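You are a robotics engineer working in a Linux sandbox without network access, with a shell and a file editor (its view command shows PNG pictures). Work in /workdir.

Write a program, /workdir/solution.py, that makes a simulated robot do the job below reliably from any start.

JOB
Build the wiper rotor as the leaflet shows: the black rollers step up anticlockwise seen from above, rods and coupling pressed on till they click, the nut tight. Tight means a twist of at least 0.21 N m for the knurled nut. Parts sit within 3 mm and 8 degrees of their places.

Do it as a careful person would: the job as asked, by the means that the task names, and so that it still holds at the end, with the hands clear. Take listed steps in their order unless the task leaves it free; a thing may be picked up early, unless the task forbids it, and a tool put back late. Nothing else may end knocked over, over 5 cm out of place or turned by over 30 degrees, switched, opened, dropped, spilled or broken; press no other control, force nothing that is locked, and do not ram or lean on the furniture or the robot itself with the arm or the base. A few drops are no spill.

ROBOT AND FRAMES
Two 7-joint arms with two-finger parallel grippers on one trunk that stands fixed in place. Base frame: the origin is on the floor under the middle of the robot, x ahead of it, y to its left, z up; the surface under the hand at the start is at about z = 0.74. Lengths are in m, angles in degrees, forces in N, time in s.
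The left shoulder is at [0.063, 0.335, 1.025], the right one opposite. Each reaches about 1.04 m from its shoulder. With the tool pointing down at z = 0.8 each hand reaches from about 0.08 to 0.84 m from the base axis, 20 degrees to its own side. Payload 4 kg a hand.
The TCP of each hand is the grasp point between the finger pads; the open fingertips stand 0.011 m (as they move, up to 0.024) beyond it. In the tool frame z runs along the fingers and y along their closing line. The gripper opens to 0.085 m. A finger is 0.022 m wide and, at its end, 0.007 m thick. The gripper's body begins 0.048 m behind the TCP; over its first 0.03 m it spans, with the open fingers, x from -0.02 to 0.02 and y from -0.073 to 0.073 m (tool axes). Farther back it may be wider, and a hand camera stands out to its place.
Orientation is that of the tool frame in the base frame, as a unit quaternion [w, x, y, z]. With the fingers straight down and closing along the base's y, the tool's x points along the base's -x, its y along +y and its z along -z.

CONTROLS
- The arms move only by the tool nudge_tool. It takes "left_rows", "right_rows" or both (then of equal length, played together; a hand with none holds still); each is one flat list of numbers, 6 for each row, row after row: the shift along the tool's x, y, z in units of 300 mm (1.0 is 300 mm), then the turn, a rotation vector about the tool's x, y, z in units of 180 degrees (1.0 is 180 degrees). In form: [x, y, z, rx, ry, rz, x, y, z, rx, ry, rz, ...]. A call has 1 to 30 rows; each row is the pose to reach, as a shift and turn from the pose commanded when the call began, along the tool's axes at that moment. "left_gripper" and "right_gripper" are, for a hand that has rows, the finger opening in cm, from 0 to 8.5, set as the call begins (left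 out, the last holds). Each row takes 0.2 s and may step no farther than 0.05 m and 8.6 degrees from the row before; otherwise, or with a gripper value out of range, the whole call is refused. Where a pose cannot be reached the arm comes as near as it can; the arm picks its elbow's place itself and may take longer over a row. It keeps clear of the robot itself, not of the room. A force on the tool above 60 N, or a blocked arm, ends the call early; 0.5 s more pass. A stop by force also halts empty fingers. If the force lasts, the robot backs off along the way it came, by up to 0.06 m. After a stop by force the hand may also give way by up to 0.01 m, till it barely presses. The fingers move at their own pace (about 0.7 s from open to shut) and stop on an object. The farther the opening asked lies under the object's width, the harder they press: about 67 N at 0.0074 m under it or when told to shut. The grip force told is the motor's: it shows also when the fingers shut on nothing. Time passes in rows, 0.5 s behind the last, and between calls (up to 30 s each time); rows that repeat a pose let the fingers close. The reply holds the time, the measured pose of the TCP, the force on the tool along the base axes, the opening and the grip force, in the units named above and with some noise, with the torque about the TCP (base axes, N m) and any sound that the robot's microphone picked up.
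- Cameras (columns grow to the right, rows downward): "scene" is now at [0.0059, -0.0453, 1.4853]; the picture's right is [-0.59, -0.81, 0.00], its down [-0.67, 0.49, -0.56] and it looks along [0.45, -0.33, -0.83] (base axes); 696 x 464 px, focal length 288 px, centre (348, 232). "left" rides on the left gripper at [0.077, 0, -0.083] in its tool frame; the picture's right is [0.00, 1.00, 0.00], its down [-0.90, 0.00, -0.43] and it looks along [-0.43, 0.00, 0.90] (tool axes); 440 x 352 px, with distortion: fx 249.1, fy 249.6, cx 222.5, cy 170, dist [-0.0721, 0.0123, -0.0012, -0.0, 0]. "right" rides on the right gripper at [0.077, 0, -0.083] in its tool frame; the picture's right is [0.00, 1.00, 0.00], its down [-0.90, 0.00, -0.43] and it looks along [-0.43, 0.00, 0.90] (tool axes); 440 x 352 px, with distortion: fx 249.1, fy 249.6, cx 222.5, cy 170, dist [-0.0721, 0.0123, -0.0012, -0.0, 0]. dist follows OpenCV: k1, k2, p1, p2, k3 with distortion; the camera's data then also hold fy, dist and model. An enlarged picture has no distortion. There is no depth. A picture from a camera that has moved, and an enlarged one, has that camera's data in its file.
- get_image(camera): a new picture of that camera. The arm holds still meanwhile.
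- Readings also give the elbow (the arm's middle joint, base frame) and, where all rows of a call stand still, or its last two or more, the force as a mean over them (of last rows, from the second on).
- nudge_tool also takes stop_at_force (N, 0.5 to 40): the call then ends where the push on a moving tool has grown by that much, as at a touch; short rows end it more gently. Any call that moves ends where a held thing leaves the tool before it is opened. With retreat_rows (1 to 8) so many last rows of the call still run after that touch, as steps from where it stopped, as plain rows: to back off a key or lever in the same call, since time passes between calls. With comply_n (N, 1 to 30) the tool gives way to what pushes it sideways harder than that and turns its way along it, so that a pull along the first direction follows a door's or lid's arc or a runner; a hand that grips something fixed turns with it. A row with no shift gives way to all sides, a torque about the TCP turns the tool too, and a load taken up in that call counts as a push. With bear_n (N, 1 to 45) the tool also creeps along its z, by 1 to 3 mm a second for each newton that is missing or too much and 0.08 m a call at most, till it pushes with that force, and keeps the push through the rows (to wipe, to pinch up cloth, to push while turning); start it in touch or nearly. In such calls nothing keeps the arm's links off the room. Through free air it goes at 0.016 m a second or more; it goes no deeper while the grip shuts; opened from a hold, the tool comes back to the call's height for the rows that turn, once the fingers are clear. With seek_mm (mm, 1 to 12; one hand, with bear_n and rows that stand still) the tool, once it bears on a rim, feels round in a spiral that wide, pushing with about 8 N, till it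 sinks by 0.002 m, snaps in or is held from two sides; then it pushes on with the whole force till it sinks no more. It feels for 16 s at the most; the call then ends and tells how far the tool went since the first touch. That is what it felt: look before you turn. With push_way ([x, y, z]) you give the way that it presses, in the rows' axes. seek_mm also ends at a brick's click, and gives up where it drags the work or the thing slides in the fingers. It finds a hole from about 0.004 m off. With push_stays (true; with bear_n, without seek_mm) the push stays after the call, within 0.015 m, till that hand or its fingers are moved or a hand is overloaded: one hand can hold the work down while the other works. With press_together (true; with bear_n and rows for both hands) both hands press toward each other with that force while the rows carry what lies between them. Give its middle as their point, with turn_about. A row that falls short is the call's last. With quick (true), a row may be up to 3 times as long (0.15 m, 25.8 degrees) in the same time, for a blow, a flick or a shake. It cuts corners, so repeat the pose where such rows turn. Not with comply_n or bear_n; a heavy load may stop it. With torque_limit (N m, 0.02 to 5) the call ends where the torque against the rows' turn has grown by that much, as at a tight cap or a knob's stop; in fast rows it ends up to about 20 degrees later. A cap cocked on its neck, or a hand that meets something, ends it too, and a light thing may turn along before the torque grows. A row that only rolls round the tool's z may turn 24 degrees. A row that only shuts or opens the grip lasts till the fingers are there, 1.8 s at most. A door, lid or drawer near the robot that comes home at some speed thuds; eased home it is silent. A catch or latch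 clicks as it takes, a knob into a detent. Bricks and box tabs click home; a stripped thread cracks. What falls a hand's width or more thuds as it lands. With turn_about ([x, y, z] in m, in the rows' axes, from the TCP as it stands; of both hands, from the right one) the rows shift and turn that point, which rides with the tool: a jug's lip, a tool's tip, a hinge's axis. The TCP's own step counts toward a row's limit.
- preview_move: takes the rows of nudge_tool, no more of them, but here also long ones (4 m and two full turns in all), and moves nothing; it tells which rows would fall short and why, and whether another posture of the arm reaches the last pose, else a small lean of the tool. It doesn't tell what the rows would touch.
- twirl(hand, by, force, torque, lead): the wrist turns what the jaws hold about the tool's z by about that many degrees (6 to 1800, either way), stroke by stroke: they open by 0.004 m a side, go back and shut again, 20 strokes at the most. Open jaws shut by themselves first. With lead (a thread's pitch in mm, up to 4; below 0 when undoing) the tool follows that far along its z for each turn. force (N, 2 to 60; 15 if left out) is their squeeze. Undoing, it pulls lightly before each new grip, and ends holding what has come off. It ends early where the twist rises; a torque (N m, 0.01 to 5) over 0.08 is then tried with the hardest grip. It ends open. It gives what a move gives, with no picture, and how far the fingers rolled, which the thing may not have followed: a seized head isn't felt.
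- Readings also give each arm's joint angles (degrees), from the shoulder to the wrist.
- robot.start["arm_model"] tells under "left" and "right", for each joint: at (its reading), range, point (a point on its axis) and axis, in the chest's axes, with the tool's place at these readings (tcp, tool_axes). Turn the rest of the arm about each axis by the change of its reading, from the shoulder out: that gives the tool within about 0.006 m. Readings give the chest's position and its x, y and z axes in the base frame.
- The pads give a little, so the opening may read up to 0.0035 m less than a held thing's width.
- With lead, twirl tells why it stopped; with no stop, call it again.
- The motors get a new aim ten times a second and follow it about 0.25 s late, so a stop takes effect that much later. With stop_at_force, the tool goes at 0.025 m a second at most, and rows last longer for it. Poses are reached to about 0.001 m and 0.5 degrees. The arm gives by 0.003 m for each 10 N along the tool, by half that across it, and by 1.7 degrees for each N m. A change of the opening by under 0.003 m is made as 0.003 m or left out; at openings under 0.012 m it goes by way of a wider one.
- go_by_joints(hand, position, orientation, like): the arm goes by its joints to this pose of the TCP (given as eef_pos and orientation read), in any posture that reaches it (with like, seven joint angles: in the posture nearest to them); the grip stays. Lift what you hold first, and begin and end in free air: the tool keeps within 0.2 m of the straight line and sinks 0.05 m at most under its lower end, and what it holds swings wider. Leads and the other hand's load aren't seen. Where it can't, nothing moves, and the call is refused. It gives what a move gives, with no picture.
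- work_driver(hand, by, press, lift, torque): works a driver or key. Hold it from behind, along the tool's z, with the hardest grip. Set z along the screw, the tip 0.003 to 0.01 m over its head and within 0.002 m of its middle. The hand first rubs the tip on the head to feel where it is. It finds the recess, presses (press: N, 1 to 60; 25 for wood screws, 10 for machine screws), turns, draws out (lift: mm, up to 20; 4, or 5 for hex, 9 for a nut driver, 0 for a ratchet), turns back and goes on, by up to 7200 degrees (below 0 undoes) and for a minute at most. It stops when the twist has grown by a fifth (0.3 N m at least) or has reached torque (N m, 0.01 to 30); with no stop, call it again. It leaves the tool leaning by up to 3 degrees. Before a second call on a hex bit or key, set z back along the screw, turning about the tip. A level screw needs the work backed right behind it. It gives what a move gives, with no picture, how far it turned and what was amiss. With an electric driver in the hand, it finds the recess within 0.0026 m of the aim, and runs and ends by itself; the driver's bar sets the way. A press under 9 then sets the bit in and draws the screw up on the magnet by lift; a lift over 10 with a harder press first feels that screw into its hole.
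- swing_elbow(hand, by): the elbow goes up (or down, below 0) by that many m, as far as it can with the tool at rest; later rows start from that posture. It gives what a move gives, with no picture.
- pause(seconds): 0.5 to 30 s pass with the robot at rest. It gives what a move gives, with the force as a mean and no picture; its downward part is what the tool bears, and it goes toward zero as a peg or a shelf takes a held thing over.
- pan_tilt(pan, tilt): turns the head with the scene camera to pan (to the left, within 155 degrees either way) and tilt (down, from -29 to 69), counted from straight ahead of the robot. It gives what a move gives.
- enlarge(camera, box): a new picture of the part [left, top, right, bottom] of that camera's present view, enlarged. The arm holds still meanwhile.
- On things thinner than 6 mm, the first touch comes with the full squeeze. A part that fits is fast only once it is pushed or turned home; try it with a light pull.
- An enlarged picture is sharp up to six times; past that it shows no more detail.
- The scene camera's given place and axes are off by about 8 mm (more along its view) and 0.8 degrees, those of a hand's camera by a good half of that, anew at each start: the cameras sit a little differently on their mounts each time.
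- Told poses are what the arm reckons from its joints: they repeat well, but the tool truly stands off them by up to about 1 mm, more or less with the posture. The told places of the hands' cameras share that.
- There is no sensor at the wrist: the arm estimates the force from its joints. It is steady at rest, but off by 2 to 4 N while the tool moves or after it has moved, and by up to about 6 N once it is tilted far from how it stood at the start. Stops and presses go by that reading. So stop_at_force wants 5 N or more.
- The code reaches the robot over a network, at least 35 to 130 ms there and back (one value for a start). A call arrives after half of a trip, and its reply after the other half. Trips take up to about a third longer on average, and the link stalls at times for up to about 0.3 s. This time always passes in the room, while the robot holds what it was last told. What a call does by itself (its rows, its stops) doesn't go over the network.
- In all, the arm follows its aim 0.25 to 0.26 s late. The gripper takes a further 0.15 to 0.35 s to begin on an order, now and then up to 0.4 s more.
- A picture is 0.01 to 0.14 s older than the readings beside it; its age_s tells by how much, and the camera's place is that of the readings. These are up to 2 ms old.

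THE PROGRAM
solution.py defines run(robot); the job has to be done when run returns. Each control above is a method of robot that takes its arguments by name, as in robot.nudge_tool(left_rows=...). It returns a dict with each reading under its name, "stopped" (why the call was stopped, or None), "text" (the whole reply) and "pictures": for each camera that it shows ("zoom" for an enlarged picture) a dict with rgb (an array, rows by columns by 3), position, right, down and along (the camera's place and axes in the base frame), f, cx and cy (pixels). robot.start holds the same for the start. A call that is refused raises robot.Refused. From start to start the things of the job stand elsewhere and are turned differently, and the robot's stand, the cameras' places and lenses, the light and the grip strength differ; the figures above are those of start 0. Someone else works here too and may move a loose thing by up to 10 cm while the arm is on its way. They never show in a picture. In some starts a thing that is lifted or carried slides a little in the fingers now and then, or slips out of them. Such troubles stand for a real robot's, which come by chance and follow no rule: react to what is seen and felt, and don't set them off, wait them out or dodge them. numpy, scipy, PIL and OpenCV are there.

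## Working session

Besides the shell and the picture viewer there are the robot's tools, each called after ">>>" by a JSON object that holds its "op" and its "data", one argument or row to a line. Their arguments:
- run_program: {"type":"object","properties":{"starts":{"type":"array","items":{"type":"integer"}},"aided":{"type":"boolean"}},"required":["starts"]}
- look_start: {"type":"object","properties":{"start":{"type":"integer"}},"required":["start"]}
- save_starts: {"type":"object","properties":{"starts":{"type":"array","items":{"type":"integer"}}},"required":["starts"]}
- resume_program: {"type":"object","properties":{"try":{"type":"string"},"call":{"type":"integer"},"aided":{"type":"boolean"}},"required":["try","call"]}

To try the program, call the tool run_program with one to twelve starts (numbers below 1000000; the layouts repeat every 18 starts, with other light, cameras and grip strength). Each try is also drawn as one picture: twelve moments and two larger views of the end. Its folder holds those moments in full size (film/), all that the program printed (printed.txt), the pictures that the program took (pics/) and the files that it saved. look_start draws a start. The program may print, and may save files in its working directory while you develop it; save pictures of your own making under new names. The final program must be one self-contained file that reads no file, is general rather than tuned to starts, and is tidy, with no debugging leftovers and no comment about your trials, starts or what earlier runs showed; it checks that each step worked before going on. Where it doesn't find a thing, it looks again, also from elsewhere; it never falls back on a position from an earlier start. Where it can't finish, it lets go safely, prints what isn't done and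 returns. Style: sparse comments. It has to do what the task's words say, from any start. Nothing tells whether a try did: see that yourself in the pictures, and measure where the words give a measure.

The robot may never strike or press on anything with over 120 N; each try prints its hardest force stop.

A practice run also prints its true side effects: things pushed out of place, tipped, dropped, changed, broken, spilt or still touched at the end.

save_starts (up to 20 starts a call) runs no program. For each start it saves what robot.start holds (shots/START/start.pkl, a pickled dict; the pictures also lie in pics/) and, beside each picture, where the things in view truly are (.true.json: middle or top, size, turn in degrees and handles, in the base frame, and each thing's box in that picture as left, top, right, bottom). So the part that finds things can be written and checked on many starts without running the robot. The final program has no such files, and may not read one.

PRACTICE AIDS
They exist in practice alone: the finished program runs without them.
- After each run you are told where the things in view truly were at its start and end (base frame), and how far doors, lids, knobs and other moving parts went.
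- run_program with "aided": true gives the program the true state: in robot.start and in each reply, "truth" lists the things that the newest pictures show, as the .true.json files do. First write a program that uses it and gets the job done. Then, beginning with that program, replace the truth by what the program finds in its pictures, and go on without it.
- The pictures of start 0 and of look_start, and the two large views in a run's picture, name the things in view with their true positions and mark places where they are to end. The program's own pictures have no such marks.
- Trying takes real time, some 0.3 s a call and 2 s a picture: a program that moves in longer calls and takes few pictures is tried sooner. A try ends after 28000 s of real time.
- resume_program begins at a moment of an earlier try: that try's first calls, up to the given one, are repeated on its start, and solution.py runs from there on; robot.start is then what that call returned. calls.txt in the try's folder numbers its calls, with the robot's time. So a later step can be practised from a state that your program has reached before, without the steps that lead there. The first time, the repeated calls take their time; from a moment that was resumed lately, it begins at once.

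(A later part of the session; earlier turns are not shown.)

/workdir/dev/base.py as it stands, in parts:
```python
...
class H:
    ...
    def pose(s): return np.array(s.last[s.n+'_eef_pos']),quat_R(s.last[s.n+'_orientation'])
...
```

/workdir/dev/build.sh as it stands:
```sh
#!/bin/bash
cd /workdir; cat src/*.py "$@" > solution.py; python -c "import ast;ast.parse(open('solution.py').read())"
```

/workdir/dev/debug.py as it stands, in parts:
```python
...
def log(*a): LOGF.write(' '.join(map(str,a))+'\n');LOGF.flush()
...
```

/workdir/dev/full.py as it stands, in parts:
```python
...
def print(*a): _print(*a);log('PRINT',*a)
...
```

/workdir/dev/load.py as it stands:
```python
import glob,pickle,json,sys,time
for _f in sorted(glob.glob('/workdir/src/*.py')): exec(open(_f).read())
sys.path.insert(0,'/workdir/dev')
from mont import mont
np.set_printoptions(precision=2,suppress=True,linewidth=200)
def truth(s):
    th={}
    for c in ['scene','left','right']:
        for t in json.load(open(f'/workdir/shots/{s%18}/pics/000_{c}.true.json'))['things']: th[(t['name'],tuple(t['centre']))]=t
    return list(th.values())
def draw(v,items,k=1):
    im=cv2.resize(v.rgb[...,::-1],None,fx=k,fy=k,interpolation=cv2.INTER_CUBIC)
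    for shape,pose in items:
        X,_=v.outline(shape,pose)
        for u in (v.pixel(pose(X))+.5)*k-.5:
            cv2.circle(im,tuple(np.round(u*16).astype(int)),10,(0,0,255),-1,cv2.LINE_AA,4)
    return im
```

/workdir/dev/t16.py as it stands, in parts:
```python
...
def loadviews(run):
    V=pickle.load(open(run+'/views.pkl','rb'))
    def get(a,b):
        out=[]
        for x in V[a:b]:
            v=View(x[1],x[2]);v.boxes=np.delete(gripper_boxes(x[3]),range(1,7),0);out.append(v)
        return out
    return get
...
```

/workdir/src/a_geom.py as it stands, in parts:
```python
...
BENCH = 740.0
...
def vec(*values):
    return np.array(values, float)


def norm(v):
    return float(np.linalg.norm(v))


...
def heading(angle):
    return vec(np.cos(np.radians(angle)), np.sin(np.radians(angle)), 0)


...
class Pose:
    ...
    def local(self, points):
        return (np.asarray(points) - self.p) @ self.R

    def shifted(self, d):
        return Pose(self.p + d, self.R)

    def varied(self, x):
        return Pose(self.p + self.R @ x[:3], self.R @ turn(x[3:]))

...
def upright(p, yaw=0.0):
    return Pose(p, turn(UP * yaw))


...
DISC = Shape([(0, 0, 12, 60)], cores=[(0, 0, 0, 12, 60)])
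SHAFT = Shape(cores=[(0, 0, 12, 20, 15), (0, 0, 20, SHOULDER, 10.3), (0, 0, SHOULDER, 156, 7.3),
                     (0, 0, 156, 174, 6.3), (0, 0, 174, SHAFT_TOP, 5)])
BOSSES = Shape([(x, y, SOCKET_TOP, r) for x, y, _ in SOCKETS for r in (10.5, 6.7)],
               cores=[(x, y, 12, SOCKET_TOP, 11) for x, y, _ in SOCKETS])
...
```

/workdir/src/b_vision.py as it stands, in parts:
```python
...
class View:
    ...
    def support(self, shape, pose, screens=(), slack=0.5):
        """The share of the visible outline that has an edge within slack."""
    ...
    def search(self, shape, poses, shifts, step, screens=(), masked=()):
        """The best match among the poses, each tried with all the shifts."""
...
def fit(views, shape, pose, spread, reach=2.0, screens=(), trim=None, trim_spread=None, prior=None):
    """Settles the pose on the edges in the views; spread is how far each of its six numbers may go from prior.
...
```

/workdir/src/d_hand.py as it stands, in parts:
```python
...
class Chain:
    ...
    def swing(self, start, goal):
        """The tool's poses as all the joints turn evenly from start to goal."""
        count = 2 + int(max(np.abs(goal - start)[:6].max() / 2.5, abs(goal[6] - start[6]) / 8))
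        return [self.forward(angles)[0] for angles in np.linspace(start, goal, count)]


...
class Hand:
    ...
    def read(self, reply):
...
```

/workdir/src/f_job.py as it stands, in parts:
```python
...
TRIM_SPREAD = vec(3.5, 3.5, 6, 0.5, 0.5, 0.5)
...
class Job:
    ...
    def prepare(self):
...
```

```bash
cd /workdir && python - <<'E'
p='/workdir/src/d_hand.py';s=open(p).read()
a="count = 2 + int(max(np.abs(goal - start)[:6].max() / 2.5, abs(goal[6] - start[6]) / 8))"
assert a in s;open(p,'w').write(s.replace(a,"count = 2 + int(max(np.abs(goal - start)[:6].max(), abs(goal[6] - start[6]) / 4))"))
E
cat > dev/calonly.py <<'E'

Job.build=lambda self:self.prepare()
E
dev/build.sh dev/debug.py dev/full.py dev/calonly.py; ls runs/*/views.pkl | wc -l; ls runs/03*/views.pkl; cat dev/t23.py | cut -c1-240; sed -n 361,366p runs/038_start139/log.txt | cut -c1-150; sed -n 494,500p runs/038_start142/log.txt | cut -c1-150
```

```text
27
runs/030_start6/views.pkl
runs/031_start10/views.pkl
runs/033_start12/views.pkl
runs/034_start100/views.pkl
runs/036_start122/views.pkl
"""prepare() offline on logged views with synthetic camera errors: t23.py seed size runs..."""
exec(open('/workdir/dev/t16.py').read().split("if __name__")[0])
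class H:
    def look(self,*a): return self.views.pop(0)
def case(run,rng,size):
    V=pickle.load(open(run+'/views.pkl','rb'));L=open(run+'/log.txt').read().split('\n')
    first=[i for i,x in enumerate(V) if np.any(x[2])][0];trim=V[first][2]
    ns=6 if sum(l.startswith('jump') for l in L[:[i for i,l in enumerate(L) if l.startswith('== calib')][0]])<8 else 18
    err=rng.normal(0,1,6)*vec(3.2,3.2,5.5,.35,.35,.35)*size;err[2]=rng.choice([-1,1])*rng.uniform(6,18)
    def mk(x):
        v=View(x[1],trim);t=v.eye*Pose(err[:3],turn(err[3:])).inverse();d=dict(x[1],position=t.p/1000,right=t.R[:,0],down=t.R[:,1],along=t.R[:,2])
        v=View(d,np.zeros(6));v.boxes=np.delete(gripper_boxes(x[3]),range(1,7),0);return v
    j=Job.__new__(Job);j.rotor=j.rack=j.held=None;j.fitted=[];j.parts=[];j.bumps=[];j.upset=False;j.hand=H();t0=time.time()
    sv=[mk(x) for x in V[:ns]];cv=[mk(x) for x in V[first-5:first]]
    best=max(sight_rotor(v,j.built())[0] for v in sv);rk=max(sight_rack(v)[0] for v in sv)
    ok=j.find_rotor(sv),j.find_rack(sv);r0=j.rotor;t1=time.time()
    j.hand.views=list(cv);j.viewpoint=lambda *a:1;j.travel=lambda *a,**k:0;sup=[]
    def see(play):
        s=j.measure_rotor(play,([0],range(-30,31,2)))
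        if not s: raise Trouble('lost')
        sup.append(s[0].support(j.built(),s[1]));return s
    j.see_rotor=see
    try: j.calibrate();res=np.abs(j.hand.trim-err)
    except Trouble as t: print(run[14:],'FAIL',t,err,sup);return
    for v in sv: v.eye=v.told.varied(j.hand.trim)
    j.find_rack(sv);st=j.take_stock(sv)
    print(run[14:],err.round(0)[:3],'rotor %.2f rack %.2f'%(best,rk),'moved %.0f'%norm(r0.p-j.rotor.p),'sup %.2f'%min(sup),'err %.1f %.2f'%(res[:3].max(),res[3:].max()),st,'%.0f %.0fs'%(t1-t0,time.time()-t1),flush=True)
rng=np.random.default_rng(int(sys.argv[1]))
for run in sys.argv[3:]: 
    try: case('/workdir/'+run,rng,float(sys.argv[2]))
    except Exception as e: print(run,'ERR',repr(e))
== white roller in layer 3 of rod A cpu 47
  grasp [580.2  20.2 740. ] [np.float64(1.1062692023390455e-05) <<run_path>.Pose object at 0x7f8db98db410>]
play<go<travel t=446.0 [ 530.3 -195.   919.2] F [-0.8 -1.1 -1.1] w 40.1 g 0 
jump<travel<pick t=447.2 [ 532.6 -181.8  972.6] F [-1.6 -0.9 -1.4] w 40.1 g 0  [16 28 -2 82  0 69 65]
jump<travel<pick t=449.6 [554.5 -87.6 931.2] F [-0.2 -1.8 -0.6] w 40.1 g 0  [26 38  0 74  0 68 33]
jump<travel<pick t=452.3 [580.3  20.3 823.3] F [-0.9 -1.7 -0.9] w 40.1 g 0  [34 55  0 60  0 65 -4]
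play<go<lift t=591.9 [ 559.4 -153.7  957.9] F [ 0.6  1.1 -0.6] w 64.4 g 0 
  [75] fit sighted [ 559.8 -154.3  883.4] y 113.6 d [-0.2 -0.1 -0.1] [ 0. -0. -0.] sup 0.99
== knurled nut cpu 51
  grasp [ 523.6 -428.1  740. ] [np.float64(0.9392488690545271) <<run_path>.Pose object at 0x7fa93b51e4b0>]
play<go<travel t=593.4 [ 559.  -153.9  971.9] F [ 0.7  0.7 -1.1] w 46.4 g 0 
jump<travel<pick t=595.7 [ 544.1 -270.5  919. ] F [0.  0.1 0.4] w 46.4 g 0  [ 7 32 -2 87  3 62 45]
jump<travel<pick t=598.3 [ 524.2 -425.9  811.9] F [-0.1  1.3  1.9] w 46.4 g 0  [-9 39 -2 99 10 43 80]
```

>>> {"op": "run_program", "data": {
  "starts": [138,141]
}}

```text
start 138: the program ran to its end; ended at 58 s after 25 calls; force stops 0; side effects: none; picture: runs/039_start138/film.png
truly, at the start (base frame, m): rotor shaft middle [0.55, -0.142, 0.836], turned 89.0 degrees; thrust ring middle [0.364, 0.008, 0.744], turned 159.0 degrees; short roller middle [0.52, -0.289, 0.75], turned -38.0 degrees; long roller middle [0.377, -0.222, 0.758], turned 162.0 degrees; long roller middle [0.361, -0.057, 0.758], turned 152.0 degrees; thrust ring middle [0.664, -0.114, 0.744], turned -46.0 degrees; long roller middle [0.434, -0.213, 0.758], turned 72.0 degrees; short roller middle [0.317, -0.115, 0.75], turned 154.0 degrees; long roller middle [0.563, 0.019, 0.758], turned 146.0 degrees; thrust ring middle [0.565, -0.355, 0.744], turned -105.0 degrees; long roller middle [0.284, -0.164, 0.758], turned -163.0 degrees; long roller middle [0.467, -0.31, 0.758], turned 49.0 degrees; short roller middle [0.294, -0.262, 0.75], turned -41.0 degrees; top spider middle [0.387, -0.514, 0.75], turned 10.0 degrees; distributor dish middle [0.625, -0.466, 0.747], turned 100.0 degrees; guide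 rod middle [0.675, -0.285, 0.807], turned -90.0 degrees
truly, at the end (base frame, m): rotor shaft middle [0.55, -0.142, 0.836], turned 89.0 degrees; thrust ring middle [0.364, 0.008, 0.744], turned 159.0 degrees; short roller middle [0.52, -0.289, 0.75], turned -38.0 degrees; long roller middle [0.377, -0.222, 0.758], turned 162.0 degrees; long roller middle [0.361, -0.057, 0.758], turned 152.0 degrees; thrust ring middle [0.664, -0.114, 0.744], turned -46.0 degrees; long roller middle [0.434, -0.213, 0.758], turned 72.0 degrees; short roller middle [0.317, -0.115, 0.75], turned 154.0 degrees; long roller middle [0.563, 0.019, 0.758], turned 146.0 degrees; thrust ring middle [0.565, -0.355, 0.744], turned -105.0 degrees; long roller middle [0.284, -0.164, 0.758], turned -163.0 degrees; long roller middle [0.467, -0.31, 0.758], turned 49.0 degrees; short roller middle [0.294, -0.262, 0.75], turned -41.0 degrees; top spider middle [0.387, -0.514, 0.75], turned 10.0 degrees; distributor dish middle [0.625, -0.466, 0.747], turned 100.0 degrees; guide rod middle [0.675, -0.285, 0.807], turned -90.0 degrees
The rotor is built.

start 141: the program ran to its end; ended at 59 s after 24 calls; force stops 0; side effects: none; picture: runs/039_start141/film.png
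truly, at the start (base frame, m): rotor shaft middle [0.338, -0.35, 0.836], turned -37.0 degrees; thrust ring middle [0.354, 0.018, 0.744], turned 77.0 degrees; short roller middle [0.433, 0.031, 0.75], turned 134.0 degrees; long roller middle [0.536, 0.102, 0.758], turned 9.0 degrees; long roller middle [0.57, -0.069, 0.758], turned 77.0 degrees; thrust ring middle [0.486, 0.01, 0.744], turned -112.0 degrees; long roller middle [0.685, -0.041, 0.758], turned -61.0 degrees; short roller middle [0.308, -0.036, 0.75], turned 175.0 degrees; long roller middle [0.272, 0.064, 0.758], turned 90.0 degrees; thrust ring middle [0.613, -0.121, 0.744], turned -68.0 degrees; long roller middle [0.668, -0.09, 0.758], turned -102.0 degrees; long roller middle [0.6, -0.257, 0.758], turned -62.0 degrees; short roller middle [0.538, -0.26, 0.75], turned -135.0 degrees; top spider middle [0.421, -0.141, 0.75], turned -165.0 degrees; distributor dish middle [0.603, -0.346, 0.747], turned -84.0 degrees; guide rod middle [0.675, -0.235, 0.807], turned -90.0 degrees
truly, at the end (base frame, m): rotor shaft middle [0.338, -0.35, 0.836], turned -37.0 degrees; thrust ring middle [0.354, 0.018, 0.744], turned 77.0 degrees; short roller middle [0.433, 0.031, 0.75], turned 134.0 degrees; long roller middle [0.536, 0.102, 0.758], turned 9.0 degrees; long roller middle [0.57, -0.069, 0.758], turned 77.0 degrees; thrust ring middle [0.486, 0.01, 0.744], turned -112.0 degrees; long roller middle [0.685, -0.041, 0.758], turned -61.0 degrees; short roller middle [0.308, -0.036, 0.75], turned 175.0 degrees; long roller middle [0.272, 0.064, 0.758], turned 90.0 degrees; thrust ring middle [0.613, -0.121, 0.744], turned -68.0 degrees; long roller middle [0.668, -0.09, 0.758], turned -102.0 degrees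; long roller middle [0.6, -0.257, 0.758], turned -62.0 degrees; short roller middle [0.538, -0.26, 0.75], turned -135.0 degrees; top spider middle [0.421, -0.141, 0.75], turned -165.0 degrees; distributor dish middle [0.603, -0.346, 0.747], turned -84.0 degrees; guide rod middle [0.675, -0.235, 0.807], turned -90.0 degrees
The rotor is built.
```

```bash
cd /workdir; cat > dev/t26.py <<'E'
exec(open('/workdir/dev/t16.py').read().split("if __name__")[0])
rng=np.random.default_rng(0);built=DISC+BOSSES+SHAFT
for run in sys.argv[1:]:
    V=pickle.load(open(run+'/views.pkl','rb'));L=open(run+'/log.txt').read().split('\n');get=loadviews(run)
    m=[x for x in (re.search(r'measure_rotor \[(.*?)\] y (\S+)',l) for l in L) if x][:5]
    P0=[upright(vec(*x[1].split()),float(x[2])) for x in m];views=get(6,11);print(run,len(V))
    for trial in range(8):
        for v in views: v.eye=v.told
        poses=[p.shifted((p.p-v.eye.p)/norm(p.p-v.eye.p)*rng.normal(0,0.6*(trial>0))) for p,v in zip(P0,views)]
        def misfit(x):
            gaps = [view.told.varied(x[:6])(view.eye.local(pose.p)) - x[6:] for view, pose in zip(views, poses)]
            return np.r_[2 * np.ravel(gaps), x[:6] / TRIM_SPREAD, x[8] - BENCH]
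        x = least_squares(misfit, np.r_[np.zeros(6), P0[0].p]).x;out=''
        for reach in (2,4):
            rotor, trim = fit(views, built, upright(x[6:], poses[0].yaw), (5, 5, 1, 0, 0, 3), reach=reach,trim=x[:6], trim_spread=TRIM_SPREAD)
            out+=f' | {trim.round(1)} {np.array([view.support(built, rotor) for view in views])}'
        print(x[:6].round(1),out)
E
OMP_NUM_THREADS=1 python dev/t26.py runs/039_start138 runs/039_start141
```

```text
runs/039_start138 11
[-3.6  1.7  7.  -0.4 -0.5 -0.1]  | [-1.2  2.7  7.2 -0.2 -0.9 -1. ] [0.89 0.75 0.94 0.64 0.93] | [-1.2  2.6  7.2 -0.2 -0.9 -1. ] [0.89 0.75 0.94 0.64 0.94]
[-3.4  0.5  6.9 -0.6 -0.5 -0.1]  | [-1.2  2.7  7.2 -0.2 -0.9 -1. ] [0.88 0.74 0.94 0.64 0.94] | [-1.2  2.6  7.2 -0.2 -0.9 -1. ] [0.88 0.75 0.94 0.64 0.93]
[-3.9  2.   7.4 -0.3 -0.5 -0.2]  | [-1.2  2.7  7.2 -0.2 -0.9 -1. ] [0.89 0.74 0.94 0.63 0.94] | [-1.2  2.7  7.2 -0.2 -0.9 -1. ] [0.88 0.74 0.94 0.64 0.94]
[-3.6  2.6  7.1 -0.2 -0.5 -0.1]  | [-1.2  2.6  7.2 -0.2 -0.9 -1. ] [0.88 0.74 0.94 0.64 0.94] | [-1.2  2.7  7.2 -0.2 -0.9 -1. ] [0.88 0.74 0.94 0.65 0.94]
[-3.8  2.2  6.7 -0.3 -0.5 -0.2]  | [-1.2  2.6  7.2 -0.2 -0.9 -1. ] [0.89 0.74 0.94 0.64 0.94] | [-1.2  2.7  7.2 -0.2 -0.9 -1. ] [0.88 0.74 0.94 0.64 0.94]
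[-4.   1.8  7.3 -0.3 -0.4 -0.1]  | [-1.2  2.6  7.2 -0.2 -0.9 -1. ] [0.89 0.74 0.94 0.63 0.94] | [-1.2  2.7  7.2 -0.2 -0.9 -1. ] [0.89 0.75 0.94 0.64 0.94]
[-3.3  2.5  7.1 -0.2 -0.6 -0.2]  | [-1.2  2.7  7.2 -0.2 -0.9 -1. ] [0.89 0.75 0.94 0.64 0.93] | [-1.2  2.7  7.2 -0.2 -0.9 -1. ] [0.89 0.74 0.94 0.64 0.94]
[-3.8  2.4  6.9 -0.2 -0.5 -0.1]  | [-1.2  2.6  7.2 -0.2 -0.9 -1. ] [0.88 0.75 0.94 0.63 0.93] | [-1.2  2.7  7.2 -0.2 -0.9 -1. ] [0.88 0.75 0.94 0.63 0.93]
runs/039_start141 11
[-0.1  2.3  7.7 -0.3 -0.   0. ]  | [ 0.3  2.   8.6 -0.3 -0.1  0.2] [0.94 0.96 0.97 0.93 0.8 ] | [ 0.4  2.   8.6 -0.3 -0.1  0.2] [0.94 0.96 0.97 0.93 0.8 ]
[ 0.4  2.3  7.  -0.3 -0.1 -0. ]  | [ 0.3  2.   8.6 -0.3 -0.1  0.2] [0.94 0.96 0.97 0.93 0.8 ] | [ 0.4  2.1  8.6 -0.3 -0.1  0.2] [0.94 0.96 0.97 0.93 0.79]
[-0.2  1.8  8.2 -0.4  0.   0. ]  | [ 0.4  2.   8.6 -0.3 -0.1  0.2] [0.94 0.96 0.97 0.93 0.8 ] | [ 0.4  2.   8.6 -0.3 -0.1  0.2] [0.94 0.96 0.97 0.93 0.79]
[ 0.1  2.5  7.8 -0.2 -0.  -0. ]  | [ 0.4  2.   8.6 -0.3 -0.1  0.2] [0.94 0.96 0.97 0.93 0.8 ] | [ 0.4  2.   8.6 -0.3 -0.1  0.2] [0.94 0.96 0.97 0.93 0.79]
[-0.   2.   7.8 -0.3 -0.   0. ]  | [ 0.4  2.   8.6 -0.3 -0.1  0.2] [0.94 0.96 0.97 0.93 0.8 ] | [ 0.4  2.   8.6 -0.3 -0.1  0.2] [0.94 0.96 0.97 0.93 0.8 ]
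[ 0.8  2.3  7.9 -0.3 -0.1 -0.1]  | [ 0.4  2.   8.6 -0.3 -0.1  0.2] [0.94 0.96 0.97 0.93 0.8 ] | [ 0.4  2.   8.6 -0.3 -0.1  0.2] [0.94 0.96 0.97 0.93 0.79]
[-0.1  2.7  7.2 -0.2 -0.   0. ]  | [ 0.3  2.   8.6 -0.3 -0.1  0.2] [0.94 0.96 0.97 0.93 0.79] | [ 0.4  2.1  8.6 -0.3 -0.1  0.2] [0.94 0.96 0.97 0.92 0.8 ]
[-0.1  2.3  7.4 -0.3 -0.   0.1]  | [ 0.3  2.   8.6 -0.3 -0.1  0.2] [0.94 0.96 0.97 0.93 0.8 ] | [ 0.4  2.1  8.6 -0.3 -0.1  0.2] [0.94 0.96 0.97 0.92 0.8 ]
```

```bash
cd /workdir && cat > /tmp/x.py <<'E'
exec(open('/workdir/dev/t16.py').read().split("if __name__")[0])
rng=np.random.default_rng(0);built=DISC+BOSSES+SHAFT
for run in sys.argv[1:]:
    L=open(run+'/log.txt').read().split('\n');get=loadviews(run)
    m=[x for x in (re.search(r'measure_rotor \[(.*?)\] y (\S+)',l) for l in L) if x][:5]
    for size,mode in ((0,0),(.5,0),(.5,0),(.8,0),(.8,0),(1.2,0),(3,1),(5,1),(10,1),(5,2)):
        P0=[upright(vec(*x[1].split()),float(x[2])) for x in m];views=get(6,11);poses=[]
        for k,(v,p) in enumerate(zip(views,P0)):
            d=rng.normal(0,size,3) if not mode else size*heading(40)*(k<mode)
            v.told=v.eye=v.told.shifted(d);poses.append(p.shifted(d))
        def misfit(x):
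            gaps = [view.told.varied(x[:6])(view.eye.local(pose.p)) - x[6:] for view, pose in zip(views, poses)]
            return np.r_[2 * np.ravel(gaps), x[:6] / TRIM_SPREAD, x[8] - BENCH]
        x = least_squares(misfit, np.r_[np.zeros(6), P0[0].p]).x
        rotor, trim = fit(views, built, upright(x[6:], poses[0].yaw), (5, 5, 1, 0, 0, 3), trim=x[:6], trim_spread=TRIM_SPREAD)
        print(size,mode,trim.round(1),[round(min(view.support(built, rotor,slack=s) for view in views),2) for s in (.5,1,1.5,2)])
E
OMP_NUM_THREADS=1 python /tmp/x.py runs/039_start138 runs/039_start141
```

```text
0 0 [-1.2  2.7  7.2 -0.2 -0.9 -1. ] [0.64, 0.86, 0.86, 0.87]
0.5 0 [-2.9  2.3  7.  -0.3 -0.7 -0.3] [0.28, 0.51, 0.7, 0.87]
0.5 0 [-2.   2.4  8.2 -0.2 -0.9 -0.5] [0.27, 0.48, 0.68, 0.87]
0.8 0 [-3.4 -1.6  8.4 -0.8 -0.5  0.1] [0.45, 0.71, 0.83, 0.86]
0.8 0 [-1.3  1.1  6.1 -0.6 -0.9 -0.2] [0.32, 0.54, 0.76, 0.87]
1.2 0 [-4.2 -0.9  8.7 -0.5 -0.4  0.4] [0.22, 0.41, 0.56, 0.65]
3 1 [-2.2  3.   6.9 -0.2 -0.8 -0.9] [0.27, 0.47, 0.58, 0.67]
5 1 [-1.9  2.9  7.  -0.2 -0.8 -0.9] [0.22, 0.43, 0.52, 0.58]
10 1 [-1.7 -0.2  9.1 -0.4 -0.6  0.1] [0.18, 0.34, 0.46, 0.52]
5 2 [-1.3 -2.3  9.4 -0.6 -0.6  0.2] [0.33, 0.6, 0.74, 0.82]
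0 0 [ 0.3  2.   8.6 -0.3 -0.1  0.2] [0.8, 0.88, 0.88, 0.88]
0.5 0 [-0.6  2.9  7.4 -0.3  0.1  0.5] [0.29, 0.54, 0.85, 0.86]
0.5 0 [ 1.1  1.3  8.7 -0.4 -0.2  0.2] [0.36, 0.74, 0.88, 0.89]
0.8 0 [-0.3  2.3 11.4 -0.1 -0.  -0.1] [0.31, 0.61, 0.71, 0.8]
0.8 0 [ 0.6  1.5  7.4 -0.5 -0.2  0.2] [0.36, 0.55, 0.69, 0.83]
1.2 0 [-0.5  4.1  8.5 -0.   0.   0.2] [0.23, 0.41, 0.61, 0.75]
3 1 [ 0.2  1.7  9.2 -0.3 -0.   0.2] [0.25, 0.47, 0.67, 0.8]
5 1 [ 0.2  1.6  9.2 -0.3 -0.   0.2] [0.3, 0.52, 0.62, 0.69]
10 1 [ 0.1  0.8  9.6 -0.2  0.   0.2] [0.16, 0.26, 0.33, 0.39]
5 2 [ 0.1  2.3 10.1 -0.1 -0.1  0.1] [0.25, 0.38, 0.48, 0.57]
```

```bash
cd /workdir; ls; grep -n "support" src/*.py
```

```text
dev
mock
pics
runs
shots
solution.py
src
src_014
src_017
src_019
src_021
src_025
src_033
src_035
src_036
src_037
src_038
start0
src/b_vision.py:111:    def support(self, shape, pose, screens=(), slack=0.5):
src/c_find.py:74:            found.append((view.support(shape, pose, slack=0.8), on_bench))
src/c_find.py:126:                if view.support(Shape(kind.shape.rims[2:]), pose, slack=0.8) < 0.5 or mat_share(view, arms) > 0.3:
src/c_find.py:166:    return Part(kind, pose, np.mean([view.support(kind.body, pose, screens, slack=0.7) for view in views]))
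src/c_find.py:223:    return sum(len(view.outline(body, pose, screens)[0]) * (2 * view.support(body, pose, screens, slack=0.7) - 1)
src/f_job.py:201:        support, pose = max((sight_rotor(view, self.built()) for view in views), key=lambda f: f[0])
src/f_job.py:202:        if support > 0.5:
src/f_job.py:204:        return support > 0.5
src/f_job.py:221:            if view.support(built, pose, screens) > least and view.support(marks(built), pose, screens) > 0.4:
src/f_job.py:327:            if level and view.support(shape, found, screens) > 0.55 and has_colour(view, kind, found):
src/f_job.py:351:        if min(view.support(self.built(), rotor) for view in views) < 0.6:
src/f_job.py:638:        if view.support(shape, pose, screens) < (0.58 if has_colour(view, kind, pose) else 0.8):
src/f_job.py:684:            pivot, needed = view.tool((0, 0, 12)), view.support(shape, pose) + 0.05
src/f_job.py:689:                if view.support(shape, other) > needed:
src/f_job.py:690:                    pose, needed = other, view.support(shape, other) + 0.05
src/f_job.py:691:        support = view.support(shape, pose)
src/f_job.py:692:        if support > (0.45 if widely else 0.72):
src/f_job.py:694:        return support
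```

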